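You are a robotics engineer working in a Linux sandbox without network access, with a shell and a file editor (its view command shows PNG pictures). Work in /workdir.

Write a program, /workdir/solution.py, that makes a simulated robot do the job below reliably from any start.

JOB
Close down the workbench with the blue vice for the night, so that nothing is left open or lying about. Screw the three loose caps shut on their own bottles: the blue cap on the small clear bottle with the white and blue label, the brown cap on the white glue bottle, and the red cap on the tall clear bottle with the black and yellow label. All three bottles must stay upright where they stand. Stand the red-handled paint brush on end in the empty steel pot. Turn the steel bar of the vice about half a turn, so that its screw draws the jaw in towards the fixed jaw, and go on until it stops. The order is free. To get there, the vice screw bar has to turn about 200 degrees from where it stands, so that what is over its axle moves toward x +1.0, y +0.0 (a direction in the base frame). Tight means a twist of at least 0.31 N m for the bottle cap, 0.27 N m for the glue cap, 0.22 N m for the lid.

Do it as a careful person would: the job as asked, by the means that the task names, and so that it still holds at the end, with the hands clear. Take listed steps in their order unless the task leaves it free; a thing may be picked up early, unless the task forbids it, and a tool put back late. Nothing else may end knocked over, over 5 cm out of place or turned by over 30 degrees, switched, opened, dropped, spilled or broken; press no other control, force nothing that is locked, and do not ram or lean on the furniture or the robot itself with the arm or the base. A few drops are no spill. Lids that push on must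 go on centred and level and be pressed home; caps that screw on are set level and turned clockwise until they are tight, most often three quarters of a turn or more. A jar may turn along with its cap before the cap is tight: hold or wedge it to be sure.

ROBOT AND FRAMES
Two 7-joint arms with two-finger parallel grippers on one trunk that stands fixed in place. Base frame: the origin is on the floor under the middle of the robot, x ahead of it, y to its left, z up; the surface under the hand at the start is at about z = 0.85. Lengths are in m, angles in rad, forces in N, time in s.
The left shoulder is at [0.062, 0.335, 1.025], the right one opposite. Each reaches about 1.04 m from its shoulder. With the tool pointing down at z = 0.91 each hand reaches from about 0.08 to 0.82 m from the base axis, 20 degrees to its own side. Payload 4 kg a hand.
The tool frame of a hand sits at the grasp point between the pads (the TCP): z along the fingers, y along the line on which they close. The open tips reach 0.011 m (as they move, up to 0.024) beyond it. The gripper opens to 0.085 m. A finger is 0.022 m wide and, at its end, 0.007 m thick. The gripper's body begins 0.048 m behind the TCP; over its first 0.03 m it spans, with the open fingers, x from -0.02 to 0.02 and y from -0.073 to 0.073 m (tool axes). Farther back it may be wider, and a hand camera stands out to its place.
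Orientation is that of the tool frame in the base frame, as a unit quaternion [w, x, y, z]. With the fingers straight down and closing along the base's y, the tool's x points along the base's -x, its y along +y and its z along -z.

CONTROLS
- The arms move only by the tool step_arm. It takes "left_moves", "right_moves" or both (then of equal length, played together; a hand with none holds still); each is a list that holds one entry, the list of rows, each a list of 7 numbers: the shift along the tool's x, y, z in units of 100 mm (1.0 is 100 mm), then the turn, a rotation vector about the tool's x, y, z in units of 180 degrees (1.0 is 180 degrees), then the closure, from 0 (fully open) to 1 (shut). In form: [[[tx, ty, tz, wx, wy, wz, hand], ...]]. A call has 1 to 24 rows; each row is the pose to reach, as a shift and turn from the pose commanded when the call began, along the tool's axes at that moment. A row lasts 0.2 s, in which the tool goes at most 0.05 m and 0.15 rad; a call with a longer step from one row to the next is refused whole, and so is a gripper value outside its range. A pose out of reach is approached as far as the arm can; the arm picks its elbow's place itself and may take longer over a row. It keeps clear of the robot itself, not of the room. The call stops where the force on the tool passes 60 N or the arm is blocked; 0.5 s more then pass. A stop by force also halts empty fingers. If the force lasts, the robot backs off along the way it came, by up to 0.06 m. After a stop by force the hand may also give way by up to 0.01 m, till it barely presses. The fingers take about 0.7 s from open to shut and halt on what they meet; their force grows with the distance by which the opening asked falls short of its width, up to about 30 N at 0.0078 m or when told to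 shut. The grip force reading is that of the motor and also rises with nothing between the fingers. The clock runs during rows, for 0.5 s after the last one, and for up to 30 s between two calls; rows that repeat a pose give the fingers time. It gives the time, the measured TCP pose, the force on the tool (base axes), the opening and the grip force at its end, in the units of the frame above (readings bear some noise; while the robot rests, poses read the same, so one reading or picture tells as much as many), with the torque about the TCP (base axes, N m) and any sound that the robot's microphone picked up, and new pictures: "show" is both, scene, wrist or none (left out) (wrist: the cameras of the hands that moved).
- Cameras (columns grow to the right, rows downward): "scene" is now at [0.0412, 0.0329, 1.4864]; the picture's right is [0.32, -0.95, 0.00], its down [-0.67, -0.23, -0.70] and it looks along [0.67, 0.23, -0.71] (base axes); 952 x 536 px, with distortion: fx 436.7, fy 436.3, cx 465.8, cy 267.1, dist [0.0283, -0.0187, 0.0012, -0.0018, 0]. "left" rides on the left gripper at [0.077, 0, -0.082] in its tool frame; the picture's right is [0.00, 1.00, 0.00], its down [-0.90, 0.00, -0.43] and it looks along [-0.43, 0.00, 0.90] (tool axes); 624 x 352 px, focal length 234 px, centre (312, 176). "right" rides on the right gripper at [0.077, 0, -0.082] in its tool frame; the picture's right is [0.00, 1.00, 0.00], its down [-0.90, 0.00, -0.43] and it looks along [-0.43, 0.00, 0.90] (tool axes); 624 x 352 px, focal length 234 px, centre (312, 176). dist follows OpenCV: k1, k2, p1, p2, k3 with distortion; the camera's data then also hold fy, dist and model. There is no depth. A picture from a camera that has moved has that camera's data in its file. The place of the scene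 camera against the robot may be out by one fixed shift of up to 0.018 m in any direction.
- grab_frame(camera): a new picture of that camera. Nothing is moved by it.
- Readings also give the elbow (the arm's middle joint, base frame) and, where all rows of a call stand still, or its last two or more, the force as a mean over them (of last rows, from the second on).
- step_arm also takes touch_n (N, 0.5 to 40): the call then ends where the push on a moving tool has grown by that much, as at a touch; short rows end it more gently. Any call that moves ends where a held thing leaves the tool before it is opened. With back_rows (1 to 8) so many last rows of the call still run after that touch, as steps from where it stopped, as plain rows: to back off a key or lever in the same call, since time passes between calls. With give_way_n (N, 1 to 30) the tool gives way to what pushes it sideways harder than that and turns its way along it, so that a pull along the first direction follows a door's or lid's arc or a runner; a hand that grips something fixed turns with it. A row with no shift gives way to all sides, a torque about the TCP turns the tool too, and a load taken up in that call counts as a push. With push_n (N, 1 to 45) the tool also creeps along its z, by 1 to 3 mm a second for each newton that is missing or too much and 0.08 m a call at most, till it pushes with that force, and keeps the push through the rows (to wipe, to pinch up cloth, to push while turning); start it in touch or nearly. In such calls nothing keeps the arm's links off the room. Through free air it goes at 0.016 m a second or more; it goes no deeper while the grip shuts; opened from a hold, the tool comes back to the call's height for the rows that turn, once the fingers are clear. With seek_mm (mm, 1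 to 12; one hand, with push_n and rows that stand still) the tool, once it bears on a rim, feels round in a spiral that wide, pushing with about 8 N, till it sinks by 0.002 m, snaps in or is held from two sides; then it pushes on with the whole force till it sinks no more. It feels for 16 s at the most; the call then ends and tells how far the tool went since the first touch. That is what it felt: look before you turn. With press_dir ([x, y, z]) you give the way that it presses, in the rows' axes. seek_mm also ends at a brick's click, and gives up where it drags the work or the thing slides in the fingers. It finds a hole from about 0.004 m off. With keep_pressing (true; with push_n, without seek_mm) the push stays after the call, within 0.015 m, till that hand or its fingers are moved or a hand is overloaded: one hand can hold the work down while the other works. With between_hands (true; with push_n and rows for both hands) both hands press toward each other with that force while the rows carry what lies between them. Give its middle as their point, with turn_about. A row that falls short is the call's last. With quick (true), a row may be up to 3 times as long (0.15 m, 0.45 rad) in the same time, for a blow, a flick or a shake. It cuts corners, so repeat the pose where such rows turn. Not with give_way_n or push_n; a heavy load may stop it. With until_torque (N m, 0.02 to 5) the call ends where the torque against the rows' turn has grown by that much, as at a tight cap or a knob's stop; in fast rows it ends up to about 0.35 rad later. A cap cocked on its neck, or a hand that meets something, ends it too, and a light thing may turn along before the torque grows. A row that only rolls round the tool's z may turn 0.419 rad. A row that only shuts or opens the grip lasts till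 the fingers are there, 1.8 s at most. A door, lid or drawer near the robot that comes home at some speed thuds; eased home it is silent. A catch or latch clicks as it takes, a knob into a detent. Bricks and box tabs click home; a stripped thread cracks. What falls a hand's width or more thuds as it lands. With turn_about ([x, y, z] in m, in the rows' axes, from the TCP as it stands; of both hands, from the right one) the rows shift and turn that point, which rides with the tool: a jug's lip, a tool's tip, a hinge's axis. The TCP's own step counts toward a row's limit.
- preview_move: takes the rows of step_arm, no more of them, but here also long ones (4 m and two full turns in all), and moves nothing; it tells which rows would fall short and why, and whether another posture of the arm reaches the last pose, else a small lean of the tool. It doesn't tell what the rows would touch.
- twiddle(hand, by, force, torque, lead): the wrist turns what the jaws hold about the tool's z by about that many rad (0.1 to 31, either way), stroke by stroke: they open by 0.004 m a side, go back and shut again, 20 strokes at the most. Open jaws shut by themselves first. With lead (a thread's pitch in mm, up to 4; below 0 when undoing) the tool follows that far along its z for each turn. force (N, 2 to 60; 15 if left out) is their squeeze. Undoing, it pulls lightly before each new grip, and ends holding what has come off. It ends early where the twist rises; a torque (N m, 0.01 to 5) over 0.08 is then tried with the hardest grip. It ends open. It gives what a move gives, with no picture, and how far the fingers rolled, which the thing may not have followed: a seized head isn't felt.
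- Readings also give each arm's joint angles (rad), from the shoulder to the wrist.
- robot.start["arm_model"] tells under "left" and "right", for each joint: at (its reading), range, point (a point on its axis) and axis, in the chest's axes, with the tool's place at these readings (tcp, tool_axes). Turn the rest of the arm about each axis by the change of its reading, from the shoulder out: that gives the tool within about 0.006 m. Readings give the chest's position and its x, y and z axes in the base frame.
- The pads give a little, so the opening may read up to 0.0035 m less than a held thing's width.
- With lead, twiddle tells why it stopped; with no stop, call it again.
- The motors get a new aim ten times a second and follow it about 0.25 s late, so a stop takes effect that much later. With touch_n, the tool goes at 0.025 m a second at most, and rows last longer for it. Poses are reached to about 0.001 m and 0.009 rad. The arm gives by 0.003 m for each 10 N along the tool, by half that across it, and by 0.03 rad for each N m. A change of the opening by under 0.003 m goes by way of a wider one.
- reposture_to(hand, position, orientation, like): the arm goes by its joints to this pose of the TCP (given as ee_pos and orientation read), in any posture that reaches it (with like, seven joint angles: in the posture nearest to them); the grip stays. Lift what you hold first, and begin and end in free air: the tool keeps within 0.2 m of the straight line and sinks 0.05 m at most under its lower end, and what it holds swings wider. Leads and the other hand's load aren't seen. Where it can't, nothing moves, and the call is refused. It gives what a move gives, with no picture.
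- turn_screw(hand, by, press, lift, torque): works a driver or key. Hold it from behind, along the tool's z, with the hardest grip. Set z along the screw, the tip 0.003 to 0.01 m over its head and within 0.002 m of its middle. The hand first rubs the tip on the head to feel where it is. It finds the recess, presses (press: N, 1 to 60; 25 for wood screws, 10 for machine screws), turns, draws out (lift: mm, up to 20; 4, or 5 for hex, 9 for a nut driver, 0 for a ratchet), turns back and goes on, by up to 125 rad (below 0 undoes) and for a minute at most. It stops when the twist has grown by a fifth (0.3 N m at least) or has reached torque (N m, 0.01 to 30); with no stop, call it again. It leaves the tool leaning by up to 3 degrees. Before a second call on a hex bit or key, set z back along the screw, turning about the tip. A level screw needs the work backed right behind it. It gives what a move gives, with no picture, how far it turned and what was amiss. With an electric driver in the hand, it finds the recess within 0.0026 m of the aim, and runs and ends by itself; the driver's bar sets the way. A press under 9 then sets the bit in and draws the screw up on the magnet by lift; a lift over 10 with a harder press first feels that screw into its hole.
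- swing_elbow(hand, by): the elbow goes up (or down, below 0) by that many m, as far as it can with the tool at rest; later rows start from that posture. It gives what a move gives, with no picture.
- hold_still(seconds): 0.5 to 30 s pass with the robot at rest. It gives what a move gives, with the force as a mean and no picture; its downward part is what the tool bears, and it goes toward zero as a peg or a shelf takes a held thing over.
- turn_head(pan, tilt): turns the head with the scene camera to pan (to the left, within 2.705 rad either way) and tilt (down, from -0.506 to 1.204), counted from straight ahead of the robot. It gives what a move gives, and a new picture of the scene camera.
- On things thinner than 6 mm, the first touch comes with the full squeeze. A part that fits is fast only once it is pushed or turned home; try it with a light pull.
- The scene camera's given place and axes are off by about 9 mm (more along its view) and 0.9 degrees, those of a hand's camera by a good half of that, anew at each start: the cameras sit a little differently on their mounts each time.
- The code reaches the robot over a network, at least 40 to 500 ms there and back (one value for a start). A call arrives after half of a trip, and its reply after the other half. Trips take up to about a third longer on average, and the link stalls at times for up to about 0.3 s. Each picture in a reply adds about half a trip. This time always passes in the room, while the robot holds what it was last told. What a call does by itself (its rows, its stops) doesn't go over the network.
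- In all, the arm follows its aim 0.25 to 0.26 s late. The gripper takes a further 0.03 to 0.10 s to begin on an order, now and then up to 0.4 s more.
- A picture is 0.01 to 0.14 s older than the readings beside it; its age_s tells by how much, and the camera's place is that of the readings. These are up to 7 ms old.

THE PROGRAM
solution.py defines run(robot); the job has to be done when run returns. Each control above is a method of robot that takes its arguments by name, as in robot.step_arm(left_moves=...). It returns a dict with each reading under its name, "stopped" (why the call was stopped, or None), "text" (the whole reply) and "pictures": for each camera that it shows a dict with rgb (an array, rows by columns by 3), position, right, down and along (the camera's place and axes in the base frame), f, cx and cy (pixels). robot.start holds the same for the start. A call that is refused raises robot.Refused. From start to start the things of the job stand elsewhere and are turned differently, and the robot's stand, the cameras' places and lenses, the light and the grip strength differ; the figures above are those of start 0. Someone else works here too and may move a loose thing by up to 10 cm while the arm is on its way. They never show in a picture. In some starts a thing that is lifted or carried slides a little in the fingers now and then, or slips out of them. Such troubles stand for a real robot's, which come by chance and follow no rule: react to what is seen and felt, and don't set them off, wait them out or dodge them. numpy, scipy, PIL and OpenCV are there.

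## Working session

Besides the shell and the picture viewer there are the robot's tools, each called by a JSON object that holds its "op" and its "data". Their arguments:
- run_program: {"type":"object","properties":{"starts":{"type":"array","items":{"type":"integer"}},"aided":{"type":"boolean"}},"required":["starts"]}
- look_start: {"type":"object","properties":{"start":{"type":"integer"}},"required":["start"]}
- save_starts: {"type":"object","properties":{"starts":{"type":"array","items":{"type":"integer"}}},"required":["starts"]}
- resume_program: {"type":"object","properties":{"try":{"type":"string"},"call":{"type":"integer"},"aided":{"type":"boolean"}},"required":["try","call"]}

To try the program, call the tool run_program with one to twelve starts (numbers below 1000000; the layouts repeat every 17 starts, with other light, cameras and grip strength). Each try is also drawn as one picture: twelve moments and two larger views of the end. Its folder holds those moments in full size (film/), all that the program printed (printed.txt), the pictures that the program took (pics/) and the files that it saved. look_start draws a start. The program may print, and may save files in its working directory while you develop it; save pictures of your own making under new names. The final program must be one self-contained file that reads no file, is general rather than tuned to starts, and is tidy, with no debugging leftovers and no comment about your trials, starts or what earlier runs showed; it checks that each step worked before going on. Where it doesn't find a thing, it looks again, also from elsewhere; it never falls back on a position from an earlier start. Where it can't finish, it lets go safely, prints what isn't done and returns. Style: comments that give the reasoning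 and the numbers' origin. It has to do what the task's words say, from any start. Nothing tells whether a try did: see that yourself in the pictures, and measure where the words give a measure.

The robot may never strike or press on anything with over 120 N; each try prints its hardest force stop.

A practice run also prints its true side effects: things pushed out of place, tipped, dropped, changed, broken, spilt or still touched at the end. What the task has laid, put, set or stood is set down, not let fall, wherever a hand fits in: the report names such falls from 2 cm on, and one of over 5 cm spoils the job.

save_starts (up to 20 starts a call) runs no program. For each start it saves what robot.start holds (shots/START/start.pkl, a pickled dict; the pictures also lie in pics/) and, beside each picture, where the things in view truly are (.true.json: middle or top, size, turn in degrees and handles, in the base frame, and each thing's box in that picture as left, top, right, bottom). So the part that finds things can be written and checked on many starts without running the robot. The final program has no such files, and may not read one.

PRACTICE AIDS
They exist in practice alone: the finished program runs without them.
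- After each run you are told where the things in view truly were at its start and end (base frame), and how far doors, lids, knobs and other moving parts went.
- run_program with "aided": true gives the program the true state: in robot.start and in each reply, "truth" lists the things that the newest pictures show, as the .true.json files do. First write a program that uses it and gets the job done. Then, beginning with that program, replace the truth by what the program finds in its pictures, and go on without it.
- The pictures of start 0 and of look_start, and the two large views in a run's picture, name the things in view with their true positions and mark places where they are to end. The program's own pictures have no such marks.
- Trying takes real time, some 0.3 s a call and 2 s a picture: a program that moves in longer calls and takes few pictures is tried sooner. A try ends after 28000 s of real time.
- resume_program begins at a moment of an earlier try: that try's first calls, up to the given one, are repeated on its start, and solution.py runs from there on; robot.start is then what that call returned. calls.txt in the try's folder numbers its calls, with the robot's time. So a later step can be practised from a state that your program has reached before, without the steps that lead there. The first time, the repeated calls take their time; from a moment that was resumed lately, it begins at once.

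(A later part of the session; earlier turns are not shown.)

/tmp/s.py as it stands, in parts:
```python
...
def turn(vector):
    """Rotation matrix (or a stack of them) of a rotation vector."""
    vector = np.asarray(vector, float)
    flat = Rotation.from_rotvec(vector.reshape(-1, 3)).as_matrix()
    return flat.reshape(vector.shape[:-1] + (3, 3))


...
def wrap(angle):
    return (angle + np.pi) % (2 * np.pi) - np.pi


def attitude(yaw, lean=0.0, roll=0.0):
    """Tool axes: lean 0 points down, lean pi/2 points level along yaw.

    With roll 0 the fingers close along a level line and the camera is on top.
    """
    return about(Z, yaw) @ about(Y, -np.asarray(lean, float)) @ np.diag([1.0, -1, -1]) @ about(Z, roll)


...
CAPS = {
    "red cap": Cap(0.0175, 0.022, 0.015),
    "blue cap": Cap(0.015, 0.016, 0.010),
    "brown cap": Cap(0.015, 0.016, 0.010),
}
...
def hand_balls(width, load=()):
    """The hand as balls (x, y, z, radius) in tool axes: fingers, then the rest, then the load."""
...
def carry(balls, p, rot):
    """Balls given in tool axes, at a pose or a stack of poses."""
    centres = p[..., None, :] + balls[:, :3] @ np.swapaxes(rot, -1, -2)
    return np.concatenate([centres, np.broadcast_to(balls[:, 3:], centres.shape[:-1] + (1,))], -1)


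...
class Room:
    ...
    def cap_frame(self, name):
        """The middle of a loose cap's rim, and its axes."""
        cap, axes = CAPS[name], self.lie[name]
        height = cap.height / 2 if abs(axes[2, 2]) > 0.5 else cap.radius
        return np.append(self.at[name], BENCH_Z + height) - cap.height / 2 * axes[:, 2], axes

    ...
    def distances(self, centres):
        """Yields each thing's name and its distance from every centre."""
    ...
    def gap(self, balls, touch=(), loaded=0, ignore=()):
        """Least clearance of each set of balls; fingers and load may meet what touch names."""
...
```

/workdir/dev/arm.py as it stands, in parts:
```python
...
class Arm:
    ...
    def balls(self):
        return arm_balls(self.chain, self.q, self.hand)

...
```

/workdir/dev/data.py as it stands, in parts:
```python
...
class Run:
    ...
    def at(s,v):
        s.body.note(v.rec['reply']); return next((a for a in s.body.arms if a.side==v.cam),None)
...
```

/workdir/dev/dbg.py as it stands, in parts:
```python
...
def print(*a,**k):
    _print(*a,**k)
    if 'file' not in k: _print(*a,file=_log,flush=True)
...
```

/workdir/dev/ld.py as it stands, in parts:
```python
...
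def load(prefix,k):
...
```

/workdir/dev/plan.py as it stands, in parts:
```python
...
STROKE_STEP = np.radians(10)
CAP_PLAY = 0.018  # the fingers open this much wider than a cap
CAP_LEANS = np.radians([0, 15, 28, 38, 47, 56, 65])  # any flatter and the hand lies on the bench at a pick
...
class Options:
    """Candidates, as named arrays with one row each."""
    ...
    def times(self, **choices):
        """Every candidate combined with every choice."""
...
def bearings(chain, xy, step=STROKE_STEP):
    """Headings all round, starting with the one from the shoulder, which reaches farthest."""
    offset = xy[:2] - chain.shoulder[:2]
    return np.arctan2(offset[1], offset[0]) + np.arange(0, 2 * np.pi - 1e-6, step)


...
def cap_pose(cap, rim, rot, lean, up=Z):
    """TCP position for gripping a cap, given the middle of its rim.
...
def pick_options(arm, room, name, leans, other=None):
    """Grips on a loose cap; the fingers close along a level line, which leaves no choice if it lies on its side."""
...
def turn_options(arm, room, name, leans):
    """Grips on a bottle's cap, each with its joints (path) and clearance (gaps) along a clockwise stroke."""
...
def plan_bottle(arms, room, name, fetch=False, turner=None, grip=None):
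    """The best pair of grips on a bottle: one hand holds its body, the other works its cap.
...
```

```bash
cd /workdir/dev; cat find.py; cat dbg.py ld.py build.py
```

```text
from cam import *

# ------------------------------------------------------------------ how the things look

# A thing is described by probes on its outlines and on the edges of its colours. A probe asks how much
# more of its colour there is a little inside than a little outside. It is a row of: its point, the way
# inwards, how far in it may go, the normals of the two faces that meet there, colour and weight.
# It counts when exactly one of these faces is turned to the camera. Round things have their x axis
# turned to the camera.


def probes(colour, points, inward, depth, face=Z, other=0 * Z, weight=1.0):
    columns = [np.broadcast_to(part, np.shape(points)) for part in (points, inward, face, other)]
    extras = np.broadcast_to([depth, COLOURS.index(colour), weight], np.shape(points))
    return np.hstack(columns + [extras]).astype(np.float32)


def circle(count, span=np.pi):
    return about(Z, span * (2 * np.arange(count) + 1 - count) / count)[:, :, 0]


def sides(colour, radii, heights, weight=1.0):
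    """The left and right outline; from the usual distances the line of sight grazes at about 83 degrees."""
    out = np.repeat(about(Z, [1.45, -1.45])[:, :, 0], len(heights), 0)
    points = out * np.resize(radii, len(out))[:, None] + np.outer(np.tile(heights, 2), Z)
    return probes(colour, points, -out, 0.5 * np.min(radii), X, weight=weight)


def hem(colour, radius, z, inward, weight=1.0):
    """The near half of a level edge on a round wall; the colour reaches inward (up, or down if negative) from it."""
    out = circle(7, 1.3)
    return probes(colour, radius * out + z * Z, np.sign(inward) * Z, abs(inward) / 2, out, weight=weight)


def band(colour, radius, low, high, weight=1.0):
    return np.vstack([hem(colour, radius, low, high - low, weight), hem(colour, radius, high, low - high, weight)])


def drum(colour, radius, low, high, weight=1.0):
    """A cylinder of one colour all over."""
    out, depth = circle(16), min(radius, high - low) / 2
    rims = [probes(colour, radius * out + z * Z, -out - face, depth, face, out, weight) for z, face in ((high, Z), (low, -Z))]
    return np.vstack(rims + [sides(colour, radius, np.linspace(low, high, 4)[1:-1], weight)])


def disc(colour, radius, z, weight=1.0, count=12):
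    out = circle(count)
    return probes(colour, radius * out + z * Z, -out, radius / 2, weight=weight)


def ring(colour, radius, z, thick, span=np.pi, weight=1.0):
    """A thin hoop, probed from both sides along the way that is across it in the picture."""
    out = circle(int(4.5 * span), span)
    across = out - np.outer(out[:, 0], Z)
    return np.vstack([probes(colour, radius * out + z * Z + 0.4 * thick * way, -way, 0.4 * thick, X, weight=weight)
                      for way in (across, -across)])


def outline(colour, corners, z, depth, step=0.012, weight=1.0):
    """Level edges from corner to corner, with the colour on their left."""
    rows = []
    for a, b in zip(corners, corners[1:]):
        a, b = np.append(a, z), np.append(b, z)
        count = int(np.linalg.norm(b - a) / step) + 1
        points = a + np.outer((np.arange(count) + 0.5) / count, b - a)
        rows.append(probes(colour, points, np.cross(Z, unit(b - a)), depth, weight=weight))
    return np.vstack(rows)


def block(colour, box, step=0.03):
    """The twelve edges of a box."""
    ends, rows = np.reshape(box, (3, 2)), []
    for k, first, second in product(range(3), (0, 1), (0, 1)):
        i, j = (k + 1) % 3, (k + 2) % 3
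        count = int(np.ptp(ends[k]) / step) + 1
        points = np.outer(ends[k, 0] + np.ptp(ends[k]) * (np.arange(count) + 0.5) / count, np.eye(3)[k])
        points[:, i], points[:, j] = ends[i, first], ends[j, second]
        face, other = (2 * first - 1) * np.eye(3)[i], (2 * second - 1) * np.eye(3)[j]
        rows.append(probes(colour, points, -face - other, 0.012, face, other, min(np.ptp(ends[k]) / count / 0.02, 1)))
    return np.vstack(rows)


def moved(rows, by):
    return rows + np.append(by, np.zeros(12)).astype(np.float32)


def mirrored(half):
    """Corners of an outline that is the same on both sides of the x axis, from those on its right."""
    return half + [(x, -y) for x, y in half[::-1]]


class Look:
    """A thing's probes, and the score from which it counts as seen: about half of what it usually gets."""

    def __init__(self, sure, *parts, round=True):
        self.sure, self.rows, self.round = sure, np.vstack(parts), round


HANDLE = [(-0.08, -0.001), (-0.075, -0.0075), (-0.068, -0.0102), (-0.056, -0.0108), (-0.04, -0.0087),
          (-0.024, -0.007), (-0.012, -0.01), (-0.002, -0.014), (0.012, -0.0168)]
BRISTLES = [(0.039, 0.0), (0.039, -0.018), (0.076, -0.018), (0.076, -0.001)]
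DOG_HOLES = [moved(disc("dark", 0.009, 0.0, count=4), (u, 0.128, 0)) for u in (0.17, 0.29, 0.41, 0.53, 0.65)]
LOOKS = {
    "vice": Look(0.15, block("blue", (-0.085, 0.085, 0.069, 0.197, 0.0, 0.013)),
                 block("blue", (-0.071, 0.071, 0.049, 0.102, 0.1, 0.124)),
                 block("blue", (-0.037, 0.037, 0.017, 0.189, 0.028, 0.076)), *DOG_HOLES, round=False),
    "spray can": Look(0.3, drum("red", 0.0315, 0.146, 0.2), band("green", 0.0315, 0.114, 0.145)),
    "tin": Look(0.2, drum("pale", 0.054, 0.05, 0.118), disc("brown", 0.016, 0.118)),
    # The back of this label is white but for a yellow strip at the top and a black one at the bottom.
    "tall bottle": Look(0.16, hem("yellow", 0.038, 0.14, -0.006), hem("yellow", 0.038, 0.113, 0.027, 0.5),
                        hem("dark", 0.038, 0.0225, 0.01), sides("print", 0.038, np.linspace(0.03, 0.13, 6)),
                        sides("dark", 0.038, (0.04, 0.065, 0.09), 0.5), ring("red", 0.0162, 0.2205, 0.004, weight=0.7)),
    "small bottle": Look(0.2, band("blue", 0.029, 0.08, 0.0895), sides("pale", 0.029, (0.03, 0.045, 0.06, 0.072)),
                         hem("pale", 0.028, 0.002, 0.02), ring("blue", 0.0137, 0.1305, 0.0025)),
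    "glue bottle": Look(0.18, band("brown", 0.026, 0.0255, 0.036), hem("pale", 0.026, 0.078, 0.02),
                        hem("pale", 0.026, 0.0255, -0.02), sides("pale", (0.026, 0.0235, 0.019), (0.083, 0.092, 0.101)),
                        ring("dim", 0.0135, 0.111, 0.0025, 2.0), disc("dim", 0.0102, 0.1285)),
    "pot": Look(0.28, disc("dark", 0.0275, POT_HEIGHT, count=20)),
    "brush": Look(0.25, outline("red", mirrored(HANDLE), 0.007, 0.004), outline("dark", mirrored(BRISTLES), 0.007, 0.008),
                  round=False),
    # A cap's edges are rounded, so it looks a little smaller than it is.
    **{name: Look(0.35, drum(name.split()[0], cap.radius - 0.0005, 0.0, 0.93 * cap.height)) for name, cap in CAPS.items()},
}
# A cap that is on hides the neck and its ring, and is itself the plainest part of the bottle.
SHUT_LOOKS = {name: Look(LOOKS[name].sure, LOOKS[name].rows[LOOKS[name].rows[:, 2] < bottle.ring[0] - 0.005],
                         moved(LOOKS[bottle.cap].rows, (bottle.top - CAPS[bottle.cap].sink - 0.002) * Z))
              for name, bottle in BOTTLES.items()}
BAR_LOOK = Look(0.3, sides("pale", 0.0042, np.outer((1, -1), np.linspace(0.022, 0.078, 8)).ravel()))
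HANDLE_LOOK = Look(0.2, sides("red", 0.0075, np.linspace(0.095, 0.145, 8)))  # of a brush that stands on its bristles


def occluders(room, but):
    """All known things but one, roughly, as balls."""
    balls = []
    for name, place in room.at.items():
        low = 0.0
        for radius, top in OUTLINES.get(name, []) if name != but else []:
            heights = np.linspace(low + 0.3 * radius, top - 0.3 * radius, int((top - low) / radius) + 2)
            balls += [(*place[:2], BENCH_Z + z, radius) for z in heights]
            low = top
    if "vice" in room.at and but not in ("vice", "bar"):
        origin, axes = room.frame("vice")
        shape = [(0, 0.06, 0.06, 0.05), (0, 0.1, 0.07, 0.05), (0, 0.155, 0.04, 0.05)]
        shape += [(u, 0.076, 0.11, 0.027) for u in (-0.055, -0.02, 0.02, 0.055)]
        balls += [(*origin + axes @ ball[:3], ball[3]) for ball in shape]
    return balls


class Match:
    """How well a thing at given poses fits some pictures: 1 if every probe in sight sees full contrast."""

    def __init__(self, look, views, balls=()):
        self.look, self.views = look, [(view, view.depths(balls)) for view in views]

    def tally(self, origin, axes, reach):
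        """For a stack of poses, the contrast and the weight of what is in sight, in whole views."""
        point, inward, face, other, extras = np.split(self.look.rows, 5, axis=1)
        depth, colour, weight = extras.T
        contrast, seen = np.zeros(len(origin)), np.zeros(len(origin))
        for view, depths in self.views:
            eye = view.place()[0] - origin
            frame = np.broadcast_to(axes, (len(origin), 3, 3))
            if self.look.round:
                across = unit(np.cross(frame[:, :, 2], eye))
                frame = np.stack([np.cross(across, frame[:, :, 2]), across, frame[:, :, 2]], -1)
            eye = np.einsum("ki,kij->kj", eye, frame).astype(np.float32)
            distance = np.linalg.norm(eye, axis=-1, keepdims=True)
            # A probe that points along the line of sight is foreshortened: it reaches farther and counts less.
            squat = np.sqrt(np.maximum((inward ** 2).sum(-1) - (eye @ inward.T / distance) ** 2, 0.1))
            count = (eye @ face.T > (point * face).sum(-1)) != (eye @ other.T > (point * other).sum(-1))
            count = count * weight * np.minimum(squat, 1)
            whole = np.maximum(count.sum(-1), 1)
            offset = (np.maximum(reach, 1.3 * distance / view.focal[0]) / squat)[..., None]  # never under a pixel
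            local = np.stack([point + np.minimum(offset, depth[:, None]) * inward, point - offset * inward])
            pixels = view.project(origin[:, None] + local @ np.swapaxes(frame, -1, -2))
            count = count * (sample(depths, pixels / COARSE, cv2.INTER_NEAREST)
                             > np.linalg.norm(eye[:, None] - point, axis=-1)).all(0)
            pixels[..., 1] += colour * len(view.rgb)
            inside, outside = sample(view.colours, pixels)
            contrast += (count * (inside - outside)).sum(-1) / whole
            seen += count.sum(-1) / whole
        return contrast, seen

    def score(self, origin, axes, reach):
        """A glimpse proves little, so a share of all the views counts against every pose."""
        parts = [self.tally(origin[k:k + 2000], axes if axes.ndim == 2 else axes[k:k + 2000], reach)
                 for k in range(0, len(origin), 2000)]
        contrast, seen = np.hstack(parts)
        return contrast / (seen + 0.1 + 0.15 * len(self.views))


def climb(score, x, scales, first, last):
    """Improves each row of x by steps that halve from first to last (in metres, times scales)."""
    moves = np.array(list(product((0, -1, 1), repeat=len(scales)))) * scales
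    step = first
    while True:
        for _ in range(4):
            tries = x[:, None] + step * moves
            worth = score(tries.reshape(-1, len(scales)), step).reshape(tries.shape[:2])
            x = tries[np.arange(len(x)), worth.argmax(1)]
            if not worth.argmax(1).any():
                break
        step /= 2
        if step < last:
            return x, worth.max(1)


def standing(places):
    """Poses of things on the bench at places (x, y) or (x, y, yaw)."""
    origin = np.column_stack([places[:, :2], np.full(len(places), BENCH_Z)])
    return origin, about(Z, places[:, 2]) if places.shape[1] > 2 else np.eye(3)


def rolling(cap, places):
    """Poses of a cap on its side at places (x, y, the heading of its closed end)."""
    axes = about(Z, places[:, 2]) @ ON_SIDE
    return standing(places)[0] + cap.radius * Z - cap.height / 2 * axes[:, :, 2], axes


def spread(*spans):
    """All combinations of values from -span to span, for each (span, step)."""
    return np.array(list(product(*(step * np.arange(-int(span / step), int(span / step) + 1) for span, step in spans))))


def search(match, tries, step, pose=standing, doubt=0.0):
    """The best fit that can be reached from tries, which lie step apart; gives it and its score.

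    A try is two shifts and any number of turns. doubt is what each metre away from all zeros costs.
    """
    def score(x, reach):
        return match.score(*pose(x), reach) - doubt * np.linalg.norm(x / scales, axis=-1)

    scales = np.append((1.0, 1.0), np.full(tries.shape[1] - 2, 1 / np.linalg.norm(match.look.rows[:, :3], axis=1).mean()))
    worth, starts = score(tries, step), []
    for _ in range(6):
        starts.append(tries[worth.argmax()])
        worth[np.linalg.norm(wrap(tries - starts[-1]) / scales, axis=-1) < 2.5 * step] = -1
    found, worth = climb(score, np.array(starts), scales, step / 2, step / 4)
    found, worth = climb(score, found[[worth.argmax()]], scales, step / 8, 0.0002)
    return found[0], float(match.score(*pose(found), 0.002)[0])
import time as _time, pickle as _pickle
np.set_printoptions(precision=4,suppress=True,linewidth=170)
TNAMES={'alcohol bottle':'small bottle','round glue bottle':'glue bottle','sugar soap bottle':'tall bottle','brush pot':'pot','glue cap':'brown cap','bottle cap':'blue cap','lid':'red cap','wood stain tin':'tin','spray can':'spray can','paint brush':'brush','vice screw bar':'vice'}
_log=open('log.txt','w'); _T={}; _N=[0]; _tag=['start']
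def _p(*a,**k): print(*a,**k,file=_log,flush=True)
_print=print
def print(*a,**k):
    _print(*a,**k)
    if 'file' not in k: _print(*a,file=_log,flush=True)
def desc(b):
    if b is None: return 'NONE'
    dg=lambda a:int(round(np.degrees(wrap(a))))
    return f"sc {b.score:.1f} turn {b.turner.side} yaw {dg(b.turn.yaw)} lean {dg(b.turn.lean)} roll {dg(b.turn.roll)} stroke {dg(b.stroke)} gap {b.gap*1000:.0f} | hold yaw {dg(b.hold.yaw)} lean {dg(b.hold.lean)} roll {dg(b.hold.roll)} h {b.hold.height} in {b.hold.inset} gap {b.hold.gap*1000:.0f}"
def _trace(cls,names,tag=False):
    for n in names:
        def mk(f,n):
            def g(self,*a,**k):
                t=_time.time(); words=[x for x in a if isinstance(x,str)]
                if tag: _tag.append(' '.join([n]+words))
                try: r=f(self,*a,**k)
                except Trouble as e:
                    _p(f'  !{n}: {e}'); raise
                finally:
                    if tag: _tag.pop()
                b=self.body; arm=next((x for x in (self,*a) if isinstance(x,Arm)),None)
                _p(f"  {n} {words} t={b.reply['time_s']} real={_time.time()-t:.0f} v{_N[0]-1}",*( (arm.side,arm.p,'w',arm.width) if arm else ()),desc(r) if n=='ready_cap' else len(r) if isinstance(r,list) else r)
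                return r
            return g
        setattr(cls,n,mk(getattr(cls,n),n))
_trace(Work,['lower','fetch_cap','lay_cap','ready_cap','hold_bottle','seat_cap','screw_cap','push_bar','fetch_brush','lay_brush'])
_trace(Eyes,['survey','tour','look_at','glance','pinpoint','held_cap','held_brush','capped','potted','bar_angle','hollow'],True)
_note=Body.note
def _n(self,reply):
    r=_note(self,reply)
    if reply.get('stopped'): _p('    stop:',reply['time_s'],reply['stopped'][:110],[(a.force) for a in self.arms])
    extra=[l for l in reply['text'].split('\n') if not l.startswith(('left_','right_','chest','head','time','right joints','left joints','stopped'))]
    if extra and any(extra): _p('    text:',reply['time_s'],' | '.join(extra)[:260])
    return r
Body.note=_n
_tw=Arm.twist
_last=[None]
def _t(self,c):
    r=_tw(self,c)
    if _last[0]!=self.body.reply['time_s']: _p(f'[{r:.2f}]',end='')
    _last[0]=self.body.reply['time_s']; return r
Arm.twist=_t
_views=Eyes.views
def _place(n,t):
    if n=='vice': return np.array([*t['centre'][:2],np.arctan2(t['axis'][0],-t['axis'][1])])
    return np.array([*t['centre'][:2],np.radians(t['yaw'])]) if n=='brush' else np.array(t['centre'][:2])
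def _v(self,reply,held=None):
    for t in reply.get('truth') or []:
        n=TNAMES.get(t['name'])
        if n is None or (n=='red cap' and t['size'][0]>.05): continue
        if n in _T and n in self.room.at and n!='vice' and np.linalg.norm(_place(n,t)[:2]-_place(n,_T[n])[:2])>.004 and np.linalg.norm(_place(n,t)[:2]-self.room.at[n][:2])>.004:
            _p('   MOVED',n,_place(n,_T[n]),_place(n,t),'t',self.body.reply['time_s'],[a.p for a in self.body.arms])
        _T[n]=t
    rec=dict(tag=_tag[-1],pictures=reply['pictures'],truth=reply.get('truth'),reply={k:v for k,v in self.body.reply.items() if k not in('pictures','truth')},holds=[a.holds for a in self.body.arms],
             at=dict(self.room.at),lie=dict(self.room.lie),cams={k:(c.mount,c.wood) for k,c in self.cameras.items()},styles=[a.style for a in self.body.arms],loads=[a.load for a in self.body.arms])
    _pickle.dump(rec,open(f'v{_N[0]:03d}.pkl','wb')); _N[0]+=1
    return _views(self,reply,held)
Eyes.views=_v
_search=search; _S=[]
def search(match,*a,**k):
    r=_search(match,*a,**k); _S.append(f'{r[1]:.2f}'); return r
def _fit(n):
    f=getattr(Eyes,n)
    def g(self,name,views,*a,**k):
        _S.clear(); r=f(self,name,views,*a,**k)
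        err=(wrap(self.room.at[name]-_place(name,_T[name]))*1000).round(1) if name in _T and name in self.room.at else ''
        if n=='hunt' or _tag[-1]!='glance' or not r or (len(err) and np.abs(err[:2]).max()>2.5): _p(f'      {n} {name} {len(views)}v s={"/".join(_S)} {r} err {err}',*(['lie',self.room.lie[name][:,2],'true tilt',_T.get(name,{}).get('tilt')] if name in CAPS and (self.room.lie[name][2,2]<.5 or _T.get(name,{}).get('tilt',0)>20) else []))
        return r
    setattr(Eyes,n,g)
_fit('confirm'); _fit('hunt')
_cal=calibrate
def calibrate(views,room):
    r=_cal(views,room); _p('  calibrate',r,[(c.mount*1000).round(1) for c in dict.fromkeys(v.camera for v in views)]); return r
_ih=Eyes.in_hand
def _i(self,arm,cams,origin,axes,*a):
    _S.clear(); r=_ih(self,arm,cams,origin,axes,*a); t=_T.get(arm.holds); out=''
    if r and t:
        c=(np.array(t['centre'])-arm.p)@arm.rot
        if arm.holds=='brush': d=unit(c-(np.array(t['handles'][0])-arm.p)@arm.rot); out=((r[0]+r[1]@(BRUSH_HALF,0,.006)-(c+BRUSH_HALF*d))@r[1]*1000).round(1)
        else: out=((r[0]+r[1][:,2]*CAPS[arm.holds].height/2-c)*1000).round(1),t['tilt']
    _p('      in_hand',_S,r and ((r[0]-origin)*1000).round(1),'err',out); return r
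Eyes.in_hand=_i
_ms=Match.score
def _m(self,*a):
    r=_ms(self,*a)
    if _tag[-1].startswith(('capped','bar_angle')): _p(f'      score {r.max():.2f}')
    return r
Match.score=_m
_po=Eyes.potted
def _pt(self):
    _S.clear(); r=_po(self); _p('      potted',_S); return r
Eyes.potted=_pt
"""Loader for vNNN.pkl of debug runs."""
import pickle,glob
from eyes import *
from types import SimpleNamespace as NS
TNAMES={'alcohol bottle':'small bottle','round glue bottle':'glue bottle','sugar soap bottle':'tall bottle','brush pot':'pot','glue cap':'brown cap','bottle cap':'blue cap','lid':'red cap','wood stain tin':'tin','spray can':'spray can','paint brush':'brush','vice screw bar':'vice'}
START=pickle.load(open('/workdir/shots/100/start.pkl','rb'))
class Refused(Exception): pass
def rundir(prefix): return sorted(glob.glob(f'/workdir/runs/{prefix}*'))[0]
def records(prefix): return sorted(glob.glob(rundir(prefix)+'/v*.pkl'))
def load(prefix,k):
    d=rundir(prefix); r=pickle.load(open(f'{d}/v{k:03d}.pkl','rb')); r0=pickle.load(open(f'{d}/v000.pkl','rb'))
    start=dict(r0['reply']); start.setdefault('arm_model',START['arm_model']); start['pictures']=r0['pictures']
    room=Room(); body=Body(NS(start=start,Refused=Refused),room); eyes=Eyes(body); body.note(r['reply'])
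    room.at,room.lie,room.unknown=dict(r['at']),dict(r['lie']),False
    for n,(m,w) in r['cams'].items(): eyes.cameras[n].mount,eyes.cameras[n].wood=m,w
    for a,h,s,l in zip(body.arms,r['holds'],r['styles'],r['loads']): a.holds,a.style,a.load=h,s,l
    truth={}
    for t in r['truth'] or []:
        n=TNAMES.get(t['name'])
        if n and not (n=='red cap' and t['size'][0]>.05): truth[n]=t
    return NS(room=room,body=body,eyes=eyes,arms=body.arms,truth=truth,tag=r['tag'],rec=r,views=lambda held=None:eyes.views(r,held))
def crop(view,point,half=0.035,size=200):
    px=view.project(np.asarray(point)[None])[0]; d=np.linalg.norm(view.place()[0]-point); r=half/d*view.focal[0]
    M=np.array([[size/2/r,0,size/2-px[0]*size/2/r],[0,size/2/r,size/2-px[1]*size/2/r]])
    return cv2.warpAffine(view.rgb,M,(size,size),flags=cv2.INTER_CUBIC)
def sheet(ims,cols,path='/workdir/dev/v.jpg'):
    ims=list(ims); ims+=[0*ims[0]]*(-len(ims)%cols)
    cv2.imwrite(path,np.vstack([np.hstack(ims[i:i+cols]) for i in range(0,len(ims),cols)])[...,::-1],[1,92])
def label(im,text):
    im=np.ascontiguousarray(im); cv2.putText(im,text,(3,12),0,.42,(0,255,0)); return im
import sys,re
mods=sys.argv[1:]
OWN={'kin','room','plan','arm','fake','cam','eyes','jobs','head','find','calib','dbg'}
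imports=[];body=[];doc=''
for m in mods:
    src=open(f'/workdir/dev/{m}.py').read()
    if m=='head': doc=src; continue
    out=[]
    for l in src.split('\n'):
        if re.match(r'(import|from) ',l):
            if l.split()[1] not in OWN and l not in imports: imports.append(l)
        else: out.append(l)
    body.append('\n'.join(out).strip('\n'))
std=[l for l in imports if l.split()[1].split('.')[0] not in('numpy','scipy','cv2')]
third=[l for l in imports if l not in std]
key=lambda l:(l.startswith('from'),l)
open('/workdir/solution.py','w').write(doc+'\n'.join(sorted(std,key=key))+'\n\n'+'\n'.join(sorted(third,key=key))+'\n\n'+'\n\n\n'.join(body)+'\n')
import py_compile; py_compile.compile('/workdir/solution.py',doraise=True,cfile='/tmp/x.pyc')
```

```bash
cd /workdir/dev; cat t_w.py; cat t_plan.py; cat base.py; cat t_r.py; cat cam.py
```

```text
from ld import *
import time,sys
dg=lambda a:int(round(np.degrees(a)))
for run in ('016_start26','016_start20','016_start23','013_start19','013_start22'):
  s=load(run,13)
  for n,b in BOTTLES.items():
    room=s.room; pl=plan_bottle(s.arms,room,n,fetch=True)
    if not pl: print(run,n,'none'); continue
    a=pl.turner; picks=pick_options(a,room,b.cap,[pl.turn.lean],pl.holder.balls); picks=picks[picks.roll==pl.turn.roll]
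    pick=picks[(merit(picks,a)-0.08*travel(picks.end,pl.turn.end)).argmax()]
    r2=room.changed(b.cap,(9,9)); del r2.at[b.cap]
    mid=(np.append(room.at[b.cap],BENCH_Z+.008)-pick.p)@pick.rot
    t=time.time(); w=Way(a.chain,r2,pick.end,pl.turn.end,hand_balls(.03,[(*mid,.018)]),a.other.balls).find(); t=time.time()-t
    W=np.vstack([pick.end,w]); Q=np.vstack([u+np.linspace(0,1,20)[:,None]*(v-u) for u,v in zip(W,W[1:])]); p,rot=a.chain.forward(Q)[:2]; c=p+rot@mid
    ds=np.linalg.norm(np.diff(c,axis=0),axis=1); h=c[:,2]-BENCH_Z; u,v,_=room.local(c)
    print(run[-2:],n[:5],f'legs {len(w)} len {ds.sum():.2f} straight {np.linalg.norm(c[-1]-c[0]):.2f} h {h[0]:.2f}..{h[-1]:.2f} max {h.max():.2f} mean {(h[1:]*ds).sum()/ds.sum():.2f} T {travel(W[1:],W[:-1]).sum():.0f}s dyaw {dg(wrap(pick.yaw-pl.turn.yaw))} edge {min(u.min()+.13,v.min()-.07):.2f} {t:.1f}s',flush=True)
from layouts import *
from plan import *
import time
def desc(b):
    if b is None: return 'NONE'
    dg=lambda a:int(round(np.degrees(wrap(a))))
    return f"sc {b.score:.1f} turn {b.turner.side} yaw {dg(b.turn.yaw)} lean {dg(b.turn.lean)} roll {dg(b.turn.roll)} sw {b.turn.swivel} stroke {dg(b.stroke)} gap {b.gap*1000:.0f} | hold yaw {dg(b.hold.yaw)} lean {dg(b.hold.lean)} roll {dg(b.hold.roll)} h {b.hold.height} in {b.hold.inset} sw {b.hold.swivel} gap {b.hold.gap*1000:.0f}"
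if __name__=='__main__':
  for s in map(int,sys.argv[1:]):
    d,room=layout(s); arms=[FakeArm(d,h) for h in('left','right')]
    for n in BOTTLES:
        t=time.time(); b=plan_bottle(arms,room,n,True); print(s,n[:5],desc(b),f'{time.time()-t:.1f}s',flush=True)
        if b is None or b.stroke<.4: print('     nofetch',desc(plan_bottle(arms,room,n,False)))
import numpy as np, json, pickle
from scipy.spatial.transform import Rotation as Rot
np.set_printoptions(precision=4,suppress=True,linewidth=160)
Z=np.array([0,0,1.])
def rv(v): return Rot.from_rotvec(v).as_matrix()
def qR(q): return Rot.from_quat([q[1],q[2],q[3],q[0]]).as_matrix()
def Rq(R):
    q=Rot.from_matrix(R).as_quat(); return [float(q[3]),float(q[0]),float(q[1]),float(q[2])]
DOWN=np.diag([-1.,1,-1])
def ori(yaw,lean=0.,roll=0.):
    # lean: 0 down, pi/2 horizontal pointing along yaw
    return rv(Z*yaw)@rv([0,-lean,0])@DOWN@rv([0,0,roll])
class Bot:
    def __init__(s,robot):
        s.r=robot; s.last=robot.start; s.truth={}
        s.cmd={}; s.cl={}
        for h in('left','right'):
            s.cmd[h]=s.pose(h); s.cl[h]=0. if s.last[h+'_grip_force']<3 else 1.
        s.note(robot.start)
    def note(s,r):
        if 'left_ee_pos' in r: s.last=r
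        t=r.get('truth')
        if t:
            for x in (t['things'] if isinstance(t,dict) else t): s.truth[x['name']]=x
        return r
    def pose(s,h): return np.array(s.last[h+'_ee_pos']),qR(s.last[h+'_orientation'])
    def sync(s,h): s.cmd[h]=s.pose(h)
    def say(s,h,tag=''):
        r=s.last
        print(tag,'t',r['time_s'],'p',r[h+'_ee_pos'],'F',r[h+'_ft_force'],'M',r[h+'_moment'],'w',r[h+'_grip_width'],r[h+'_grip_force'],'q',r[h+'_joint angles'],'stop:',r['stopped'],flush=True)
    def rows(s,h,poses,cl):
        p0,R0=s.cmd[h]
        return [[*map(float,R0.T@(p-p0)*10),*map(float,Rot.from_matrix(R0.T@R).as_rotvec()/np.pi),float(cl)] for p,R in poses]
    def play(s,h,poses,cl=None,**kw):
        if cl is not None: s.cl[h]=cl
        for i in range(0,len(poses),24):
            ch=poses[i:i+24]
            k=dict(kw)
            if i+24<len(poses): k.pop('show',None)
            r=s.note(s.r.step_arm(**{h+'_moves':[s.rows(h,ch,s.cl[h])]},**k))
            s.cmd[h]=ch[-1]
            if r['stopped'] or 'push_n' in kw or 'give_way_n' in kw: s.sync(h)
            if r['stopped']: break
        return r
    def line(s,a,b,dp=.045,da=.14):
        w=Rot.from_matrix(b[1]@a[1].T).as_rotvec()
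        n=int(max(1,np.ceil(np.linalg.norm(b[0]-a[0])/dp),np.ceil(np.linalg.norm(w)/da)))
        return [(a[0]+(b[0]-a[0])*k/n,rv(w*k/n)@a[1]) for k in range(1,n+1)]
    def go(s,h,p,R=None,cl=None,dp=.045,da=.14,**kw):
        R=s.cmd[h][1] if R is None else R
        return s.play(h,s.line(s.cmd[h],(np.array(p,float),R),dp,da),cl,**kw)
    def by(s,h,d,**kw): return s.go(h,s.cmd[h][0]+np.array(d),**kw)
    def grip(s,h,cl,**kw): return s.play(h,[s.cmd[h]],cl,**kw)
    def arc(s,h,c,axis,ang,da=.14):
        p,R=s.cmd[h]; n=int(np.ceil(abs(ang)/da)); c=np.array(c)
        return [(c+rv(np.array(axis)*ang*k/n)@(p-c),rv(np.array(axis)*ang*k/n)@R) for k in range(1,n+1)]
    def show(s,*names):
        for n in names:
            t=s.truth.get(n)
            print('   T',{k:v for k,v in t.items() if k not in('box','size')} if t else n+' none')
from ld import *
import time
dg=lambda a:int(round(np.degrees(a)))
for run in ('016_start26','016_start20','016_start23','013_start19','013_start22'):
  s=load(run,13)
  for n in CAPS:
    room=s.room.changed(n,s.room.at[n],UPSIDE_DOWN); out=[]; t=time.time()
    while room.lie[n][2,2]<.5:
        m=plan_move(s.arms,room,n)
        if not m: out.append('NONE'); break
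        l=plan_lay(m.arm,room,n,(m.pick.lean,m.pick.roll))
        out.append(f'{m.arm.side} lean {dg(m.pick.lean)} roll {dg(m.pick.roll)} gap {m.pick.gap*1000:.0f}/{l.pose.gap*1000:.0f} at {l.place.round(2)} {l.lie[:,2].round(1)}')
        room=room.changed(n,l.place,l.lie)
    print(run[-2:],n,*out,f'{time.time()-t:.0f}s',sep=' | ',flush=True)
from functools import cached_property
from itertools import combinations
import cv2
from scipy.optimize import least_squares
from arm import *

# ------------------------------------------------------------------ pictures and cameras

COLOURS = ("red", "brown", "blue", "yellow", "green", "pale", "dark", "dim", "print")
WOOD = np.log(np.float32([176, 143, 94]))  # the bench in a usual light; each camera then measures its own
COARSE = 3  # what hides what is worked out for every third pixel


def sample(image, pixels, method=cv2.INTER_LINEAR):
    """Lookup at any array of pixels; zero outside the picture."""
    flat = pixels.reshape(-1, 2).astype(np.float32)
    padded = np.concatenate([flat, np.zeros((-len(flat) % 1024, 2), np.float32)]).reshape(-1, 1024, 2)
    out = cv2.remap(image, padded, None, method)
    return out.reshape((-1,) + image.shape[2:])[:len(flat)].reshape(pixels.shape[:-1] + image.shape[2:])


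def blur(image, sigma):
    return cv2.GaussianBlur(image, (0, 0), sigma)


def ramp(value, low, high):
    return np.clip((value - low) / (high - low), 0, 1)


def bench_grid(room, step):
    """Points on the part of the bench that the arms can reach."""
    origin, axes = room.frame("vice")
    u, v = np.meshgrid(np.arange(BENCH[0], 0.76, step), np.arange(BENCH[2], BENCH[3], step), indexing="ij")
    return origin + np.stack([u, v], -1) @ axes[:, :2].T


class Camera:
    """What is learnt about a camera: how it really sits on its mount, and how it shows the bench's colour."""

    def __init__(self, picture, arm=None):
        # A hand camera is placed from the TCP's reading, which is what the moves go by.
        self.arm, self.seat = arm, (picture["position"] - arm.p) @ arm.rot if arm else None
        self.mount = np.zeros(6)  # shift and turn in its own axes
        self.wood = WOOD

    def measure_wood(self, views, room):
        """Most of what shows of the bench is bare wood; the dark fingers in front of it are left out."""
        points = bench_grid(room, 0.01).reshape(-1, 3)
        light = np.vstack([sample(np.log(view.rgb.astype(np.float32) + 8), view.project(points)) for view in views])
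        self.wood = np.median(light[light[:, 1] > 3.9], 0)


class View:
    """One picture, and where the arms were when it was taken."""

    def __init__(self, camera, picture, balls):
        self.camera, self.balls, self.rays = camera, balls, None
        self.rgb = np.ascontiguousarray(picture["rgb"])
        arm = camera.arm
        self.given = arm.p + arm.rot @ camera.seat if arm else np.array(picture["position"], float)
        axes = np.column_stack([picture["right"], picture["down"], picture["along"]])
        self.given_axes = Rotation.from_matrix(axes).as_matrix()
        self.focal = np.array([picture["f"], picture.get("fy", picture["f"])], np.float32)
        # The centre is given from the picture's corner; array indices count from a pixel's middle.
        self.centre = np.array([picture["cx"], picture["cy"]], np.float32) - 0.5
        self.dist = np.array(picture.get("dist", np.zeros(5)), np.float32)

    def place(self, mount=None):
        mount = self.camera.mount if mount is None else mount
        return self.given + self.given_axes @ mount[:3], self.given_axes @ turn(mount[3:])

    def project(self, points):
        """Pixels of base-frame points; those behind or far beside the view land outside."""
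        origin, axes = self.place()
        x, y, z = np.moveaxis((points - origin).astype(np.float32) @ axes.astype(np.float32), -1, 0)
        x, y = x / np.maximum(z, 1e-3), y / np.maximum(z, 1e-3)
        r2 = np.minimum(x * x + y * y, 9)
        if self.dist.any():
            k1, k2, p1, p2, k3 = self.dist
            gain = 1 + np.where(r2 < 2, r2 * (k1 + r2 * (k2 + r2 * k3)), 0) + 2 * p1 * y + 2 * p2 * x
            x, y = x * gain + p2 * r2, y * gain + p1 * r2
        return np.where((z > 0.005)[..., None], np.stack([x, y], -1) * self.focal + self.centre, -999)

    def slopes(self, pixels):
        """Ray directions of pixels in the camera's own axes."""
        xy = (np.asarray(pixels, float) - self.centre) / self.focal
        if self.dist.any():
            xy = cv2.undistortPoints(xy.reshape(-1, 1, 2), np.eye(3), self.dist).reshape(xy.shape)
        return np.concatenate([xy, np.ones_like(xy[..., :1])], -1)

    def on_bench(self, slopes, mount=None):
        origin, axes = self.place(mount)
        rays = slopes @ axes.T
        return origin + rays * ((BENCH_Z - origin[2]) / np.minimum(rays[..., 2:], -1e-3))

    def depths(self, balls):
        """How far it is to the nearest of the arms and these balls, for every COARSE-th pixel."""
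        origin, axes = self.place()
        if self.rays is None:
            rows, cols = np.mgrid[:self.rgb.shape[0]:COARSE, :self.rgb.shape[1]:COARSE]
            self.rays = unit(self.slopes(np.stack([cols, rows], -1))).astype(np.float32)
        depth = np.full(self.rays.shape[:2], 9.0, np.float32)
        for ball in np.vstack([self.balls, np.reshape(balls, (-1, 4))]):
            centre = ((ball[:3] - origin) @ axes).astype(np.float32)
            distance = np.linalg.norm(centre)
            if centre[2] > 0.4 * distance - ball[3] and distance > ball[3] + 0.012:  # not the camera's own case
                np.minimum(depth, distance, out=depth, where=self.rays @ centre > np.sqrt(distance ** 2 - ball[3] ** 2))
        return depth

    @cached_property
    def colours(self):
        """How much each pixel has of each colour, one map under the other.

        Colours are measured against the bench's, in logarithms, which takes out light and colour cast.
        Bare wood keeps within 0.06 of zero in both tints; anything grey or white lies near -0.12.
        """
        light = np.log(self.rgb.astype(np.float32) + 8) - self.camera.wood
        bright, warm, yellow = light.mean(-1), light[..., 0] - light[..., 1], light[..., 1] - light[..., 2]
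        tinted = np.maximum(yellow, 0)
        maps = dict(red=ramp(warm - 0.8 * tinted, 0.05, 0.45),
                    brown=ramp(warm + 0.4 * yellow, 0.06, 0.3) * ramp(warm - 0.8 * yellow, 0.45, 0.25) * ramp(warm, 0.04, 0.12),
                    blue=ramp(-warm - yellow, 0.28, 0.8),
                    yellow=ramp(yellow - 2 * np.abs(warm), 0.15, 0.55),
                    green=ramp(np.minimum(-warm, yellow), 0.0, 0.3),
                    pale=ramp(-warm - yellow, 0.03, 0.19) * ramp(-warm - yellow, 0.7, 0.4) * ramp(bright, -0.9, -0.6),
                    dark=ramp(bright, -0.4, -1.0) * ramp(np.maximum(np.abs(warm), np.abs(yellow)), 0.45, 0.25),
                    dim=ramp(bright, 0.6, -0.9))
        maps["print"] = np.minimum(maps["pale"] + maps["dark"] + maps["yellow"], 1)  # any part of the tall bottle's label
        return np.vstack([blur(maps[colour], 0.7) for colour in COLOURS]).astype(np.float32)

    def tint(self, colour, points):
        return sample(np.split(self.colours, len(COLOURS))[COLOURS.index(colour)], self.project(points))


GRAIN_STEP, PATCH = 0.0015, 18  # the bench is compared in patches of 55 mm, about a hand camera's pixel fine


def grain(view, grid):
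    """The wood's pattern as this view shows it on the grid, and where it does show it."""
    pixels = view.project(grid)
    light = np.log(view.rgb.astype(np.float32) + 8)
    tint = sample(blur(np.diff(light), 1.5), pixels)
    origin = view.place()[0]
    sharp = ((grid - origin) ** 2).sum(-1) / (origin[2] - BENCH_Z) / view.focal[0] < 0.004
    shown = (sample(np.ones_like(light[..., 0]), pixels) > 0.99) & sharp
    pattern = sample(light.mean(-1), pixels)
    shown &= pattern > 3.8
    if not shown.any():
        return pattern, shown.astype(np.float32)
    shown &= np.abs(tint - np.median(tint[shown], 0)).max(-1) < 0.13
    shown = cv2.erode(cv2.morphologyEx(shown.astype(np.float32), cv2.MORPH_CLOSE, np.ones((3, 3))), np.ones((5, 5)))
    fine, coarse = (blur(pattern * shown, sigma) / np.maximum(blur(shown, sigma), 1e-3) for sigma in (1, 4))
    return (fine - coarse) * shown, shown


def pair_patches(first, second, search):
    """Grid cells that show the same wood in two views, to a fraction of a cell."""
    both, edge = cv2.blur(first[1] * second[1], (2 * PATCH + 1,) * 2), PATCH + search
    pairs = []
    for row, col in product(*(range(edge, size - edge - 1, 28) for size in both.shape)):
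        if both[row, col] < 0.8:
            continue
        fit = cv2.matchTemplate(second[0][row - edge:row + edge + 1, col - edge:col + edge + 1],
                                first[0][row - PATCH:row + PATCH + 1, col - PATCH:col + PATCH + 1], cv2.TM_CCOEFF_NORMED)
        peak = np.array(np.unravel_index(fit.argmax(), fit.shape))
        if fit.max() < 0.55 or peak.min() == 0 or peak.max() == 2 * search:
            continue
        near = fit[peak[0] - 1:peak[0] + 2, peak[1] - 1:peak[1] + 2]
        twist = (near[2, 2] + near[0, 0] - near[0, 2] - near[2, 0]) / 4
        bend = np.array([[np.diff(near[:, 1], 2)[0], twist], [twist, np.diff(near[1], 2)[0]]])
        if np.linalg.eigvalsh(bend)[1] < -0.01:  # straight grain fixes one direction only
            slope = np.array([near[2, 1] - near[0, 1], near[1, 2] - near[1, 0]]) / 2
            pairs.append([(row, col), (row, col) + peak - search - np.linalg.solve(bend, slope)])
    return np.reshape(pairs, (-1, 2, 2))


def calibrate(views, room):
    """Finds each camera's mount error: with the right ones, all views put the wood's grain in the same place.

    Gives the number of matched patches and their typical miss in metres.
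    """
    grid = bench_grid(room, GRAIN_STEP)
    cell = np.array([grid[1, 0], grid[0, 1]]) - grid[0, 0]
    cameras = list(dict.fromkeys(view.camera for view in views))
    for search, loss in ((22, "soft_l1"), (6, "cauchy"), (3, "cauchy")):  # 22 cells are twice the worst error
        patterns, matches = {view: grain(view, grid) for view in views}, []
        for pair in combinations(views, 2):
            points = grid[0, 0] + pair_patches(*(patterns[view] for view in pair), search) @ cell
            if len(points):
                matches.append([(view, view.slopes(view.project(points[:, k]))) for k, view in enumerate(pair)])

        def misses(x):
            mounts = dict(zip(cameras, x.reshape(-1, 6)))
            apart = [np.subtract(*(view.on_bench(slopes, mounts[view.camera]) for view, slopes in match))[:, :2].ravel()
                     for match in matches]
            # The errors are known to be of the order of 10 mm and 0.02 rad.
            return np.concatenate([1000 * part for part in apart] + [(x.reshape(-1, 6) / np.repeat([0.02, 0.04], 3)).ravel()])

        fit = least_squares(misses, np.concatenate([camera.mount for camera in cameras]), loss=loss, f_scale=0.5, x_scale=0.01)
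        for camera, mount in zip(cameras, fit.x.reshape(-1, 6)):
            camera.mount = mount
    return len(fit.fun) // 2, np.median(np.abs(fit.fun)) / 1000
```

```bash
cd /workdir/dev; cat layouts.py; cat > t_p2.py <<'E'
from ld import *
import time,sys
dg=lambda a:int(round(np.degrees(wrap(a))))
def desc(b):
    if b is None: return 'NONE'
    return f"sc {b.score:.1f} turn {b.turner.side} yaw {dg(b.turn.yaw)} lean {dg(b.turn.lean)} roll {dg(b.turn.roll)} stroke {dg(b.stroke)} gap {b.gap*1000:.0f} | hold yaw {dg(b.hold.yaw)} lean {dg(b.hold.lean)} h {b.hold.height} gap {b.hold.gap*1000:.0f}"
for run in ('016_start26','016_start20','016_start23'):
  s=load(run,13); n='tall bottle'
  print(run,{k:v.round(3) for k,v in s.room.at.items()})
  print(desc(plan_bottle(s.arms,s.room,n,fetch=True)),'//',desc(plan_bottle(s.arms,s.room,n)))
  for a in s.arms:
    t=turn_options(a,s.room,n,CAP_LEANS); p=pick_options(a,s.room,'red cap',CAP_LEANS)
    print(a.side,'turn leans',sorted({(dg(l),dg(r)) for l,r in zip(t.lean,t.roll)}),'pick',sorted({(dg(l),dg(r)) for l,r in zip(p.lean,p.roll)}))
E
OMP_NUM_THREADS=1 python3 t_p2.py
```

```text
import sys,json,pickle
sys.path.insert(0,'/workdir/dev')
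from cam import *
np.set_printoptions(precision=3,suppress=True,linewidth=160)
NAMES={'alcohol bottle':'small bottle','round glue bottle':'glue bottle','sugar soap bottle':'tall bottle','brush pot':'pot','glue cap':'brown cap','bottle cap':'blue cap','lid':'red cap','wood stain tin':'tin','spray can':'spray can'}
def fill(room,things):
    for t in things:
        n=t['name']
        if n=='lid' and t['size'][0]>.05: continue
        if n in NAMES: room.at[NAMES[n]]=np.array(t['centre'][:2])
        if n=='paint brush': room.at['brush']=np.array([*t['centre'][:2],np.radians(t['yaw'])])
        if n=='vice screw bar': room.at['vice']=np.array([*t['centre'][:2],np.arctan2(t['axis'][0],-t['axis'][1])])
def layout(s):
    d=pickle.load(open(f'/workdir/shots/{s}/start.pkl','rb')); room=Room()
    for c in ['scene','left','right']: fill(room,json.load(open(f'/workdir/shots/{s}/pics/000_{c}.true.json'))['things'])
    o,A=room.frame('vice')
    room.at.setdefault('tin',(o+A@[.07,.574,0])[:2]); room.at.setdefault('spray can',(o+A@[.37,.594,0])[:2])
    if 'brown cap' not in room.at:
        v=View('scene',d['pictures']['scene'],{'scene':np.zeros(6)})
        px={3:(406,294),5:(486,276),11:(497,247)}[s]; p=v.ground(v.slopes(np.array(px,float)),.86)
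        room.at['brown cap']=np.array([p[0],o[1]+.269])
    room.at.setdefault('blue cap',room.at['brown cap']+.09*A[:2,0]); room.at.setdefault('red cap',room.at['brown cap']+.18*A[:2,0])
    return d,room
class FakeArm:
    def __init__(s,d,h): s.side=h; s.chain=Chain(d['arm_model'][h],np.array(d['chest position']),d['chest axes']); s.q=np.array(d[h+'_joint angles'])
016_start26 {'vice': array([ 0.379, -0.199,  0.002]), 'spray can': array([0.749, 0.393]), 'tin': array([0.45 , 0.374]), 'tall bottle': array([0.712, 0.143]), 'small bottle': array([0.654, 0.303]), 'glue bottle': array([0.447, 0.157]), 'pot': array([ 0.787, -0.094]), 'brush': array([ 0.593, -0.065, -1.401]), 'red cap': array([0.564, 0.07 ]), 'blue cap': array([0.474, 0.07 ]), 'brown cap': array([0.383, 0.07 ])}
NONE // sc 6.1 turn left yaw 24 lean 28 roll 0 stroke 100 gap 38 | hold yaw 66 lean 87 h 0.142 gap 21
left turn leans [(28, -180), (28, 0), (38, -180), (38, 0), (47, -180), (47, 0), (56, -180), (56, 0), (65, -180), (65, 0)] pick []
right turn leans [(38, -180), (38, 0), (47, -180), (47, 0), (56, -180), (56, 0), (65, -180), (65, 0)] pick []
016_start20 {'vice': array([ 0.381, -0.149,  0.002]), 'spray can': array([0.75 , 0.444]), 'tin': array([0.451, 0.424]), 'tall bottle': array([0.95 , 0.199]), 'small bottle': array([0.644, 0.363]), 'glue bottle': array([0.369, 0.234]), 'pot': array([0.819, 0.043]), 'brush': array([ 0.539,  0.023, -2.534]), 'red cap': array([0.781, 0.12 ]), 'blue cap': array([0.691, 0.12 ]), 'brown cap': array([0.6 , 0.12])}
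NONE // sc 4.6 turn left yaw 22 lean 56 roll 0 stroke 60 gap 32 | hold yaw 21 lean 87 h 0.142 gap 15
left turn leans [(47, -180), (47, 0), (56, -180), (56, 0), (65, -180), (65, 0)] pick []
right turn leans [] pick []
016_start23 {'vice': array([ 0.379, -0.099,  0.002]), 'spray can': array([0.749, 0.494]), 'tin': array([0.45 , 0.475]), 'tall bottle': array([0.714, 0.329]), 'small bottle': array([0.573, 0.319]), 'glue bottle': array([0.417, 0.236]), 'pot': array([0.891, 0.26 ]), 'brush': array([ 0.554,  0.032, -2.817]), 'red cap': array([0.601, 0.17 ]), 'blue cap': array([0.512, 0.17 ]), 'brown cap': array([0.421, 0.171])}
NONE // sc 6.0 turn left yaw 50 lean 28 roll 0 stroke 100 gap 33 | hold yaw 65 lean 87 h 0.142 gap 21
left turn leans [(28, -180), (28, 0), (38, -180), (38, 0), (47, -180), (47, 0), (56, -180), (56, 0), (65, -180), (65, 0)] pick []
right turn leans [(56, -180), (56, 0), (65, -180), (65, 0)] pick []
```

```bash
cd /workdir/dev; cat > t_p3.py <<'E'
from ld import *
s=load('016_start26',13); print(s.tag,{k:v[:,2] for k,v in s.room.lie.items()})
a=s.arms[0]; room=s.room; name='red cap'
cap,(rim,axes)=CAPS[name],room.cap_frame(name); print(rim,axes)
o=Options().times(yaw=bearings(a.chain,rim,1.5*STROKE_STEP),lean=CAP_LEANS,roll=(0.,np.pi))
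o.rot=axes@attitude(o.yaw,o.lean,o.roll); o.p=cap_pose(cap,rim,o.rot,o.lean,axes[:,2])
hand=hand_balls(2*cap.radius+CAP_PLAY); balls=carry(hand,o.p,o.rot)
print(room.gap(balls,(name,'bench')).max())
k=0
for n,d in room.distances(balls[k,:,:3]): print(n,(d-balls[k,:,3]).min().round(4),(d-balls[k,:,3]).argmin())
E
OMP_NUM_THREADS=1 python3 t_p3.py
```

```text
glance {'red cap': array([ 1.2246468e-16,  0.0000000e+00, -1.0000000e+00]), 'blue cap': array([0., 0., 1.]), 'brown cap': array([0., 0., 1.])}
[0.56393487 0.06986336 0.872     ] [[-1.0000000e+00  0.0000000e+00  1.2246468e-16]
 [ 0.0000000e+00  1.0000000e+00  0.0000000e+00]
 [-1.2246468e-16  0.0000000e+00 -1.0000000e+00]]
-0.0937710548043251
robot 0.4544 32
robot -0.2242 31
robot 0.7102 11
spray can 0.2788 38
tin 0.1945 24
tall bottle 0.0659 39
tall bottle 0.0739 39
tall bottle 0.0864 39
small bottle 0.1627 38
small bottle 0.1662 38
small bottle 0.1767 38
glue bottle 0.0509 35
glue bottle 0.0529 35
glue bottle 0.0619 35
pot 0.1788 19
red cap -0.0585 27
blue cap -0.0214 35
brown cap 0.0684 35
brush 0.0855 18
brush 0.0229 18
bench -0.2386 30
bar 0.2086 33
fixed 0.0837 33
fixed 0.0898 33
fixed 0.1067 33
fixed 0.1305 33
fixed 0.1954 3
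fixed 0.1881 33
fixed 0.2278 33
fixed 0.352 24
fixed 0.4397 8
fixed 0.5201 8
fixed 0.5875 37
clutter 0.3671 39
```

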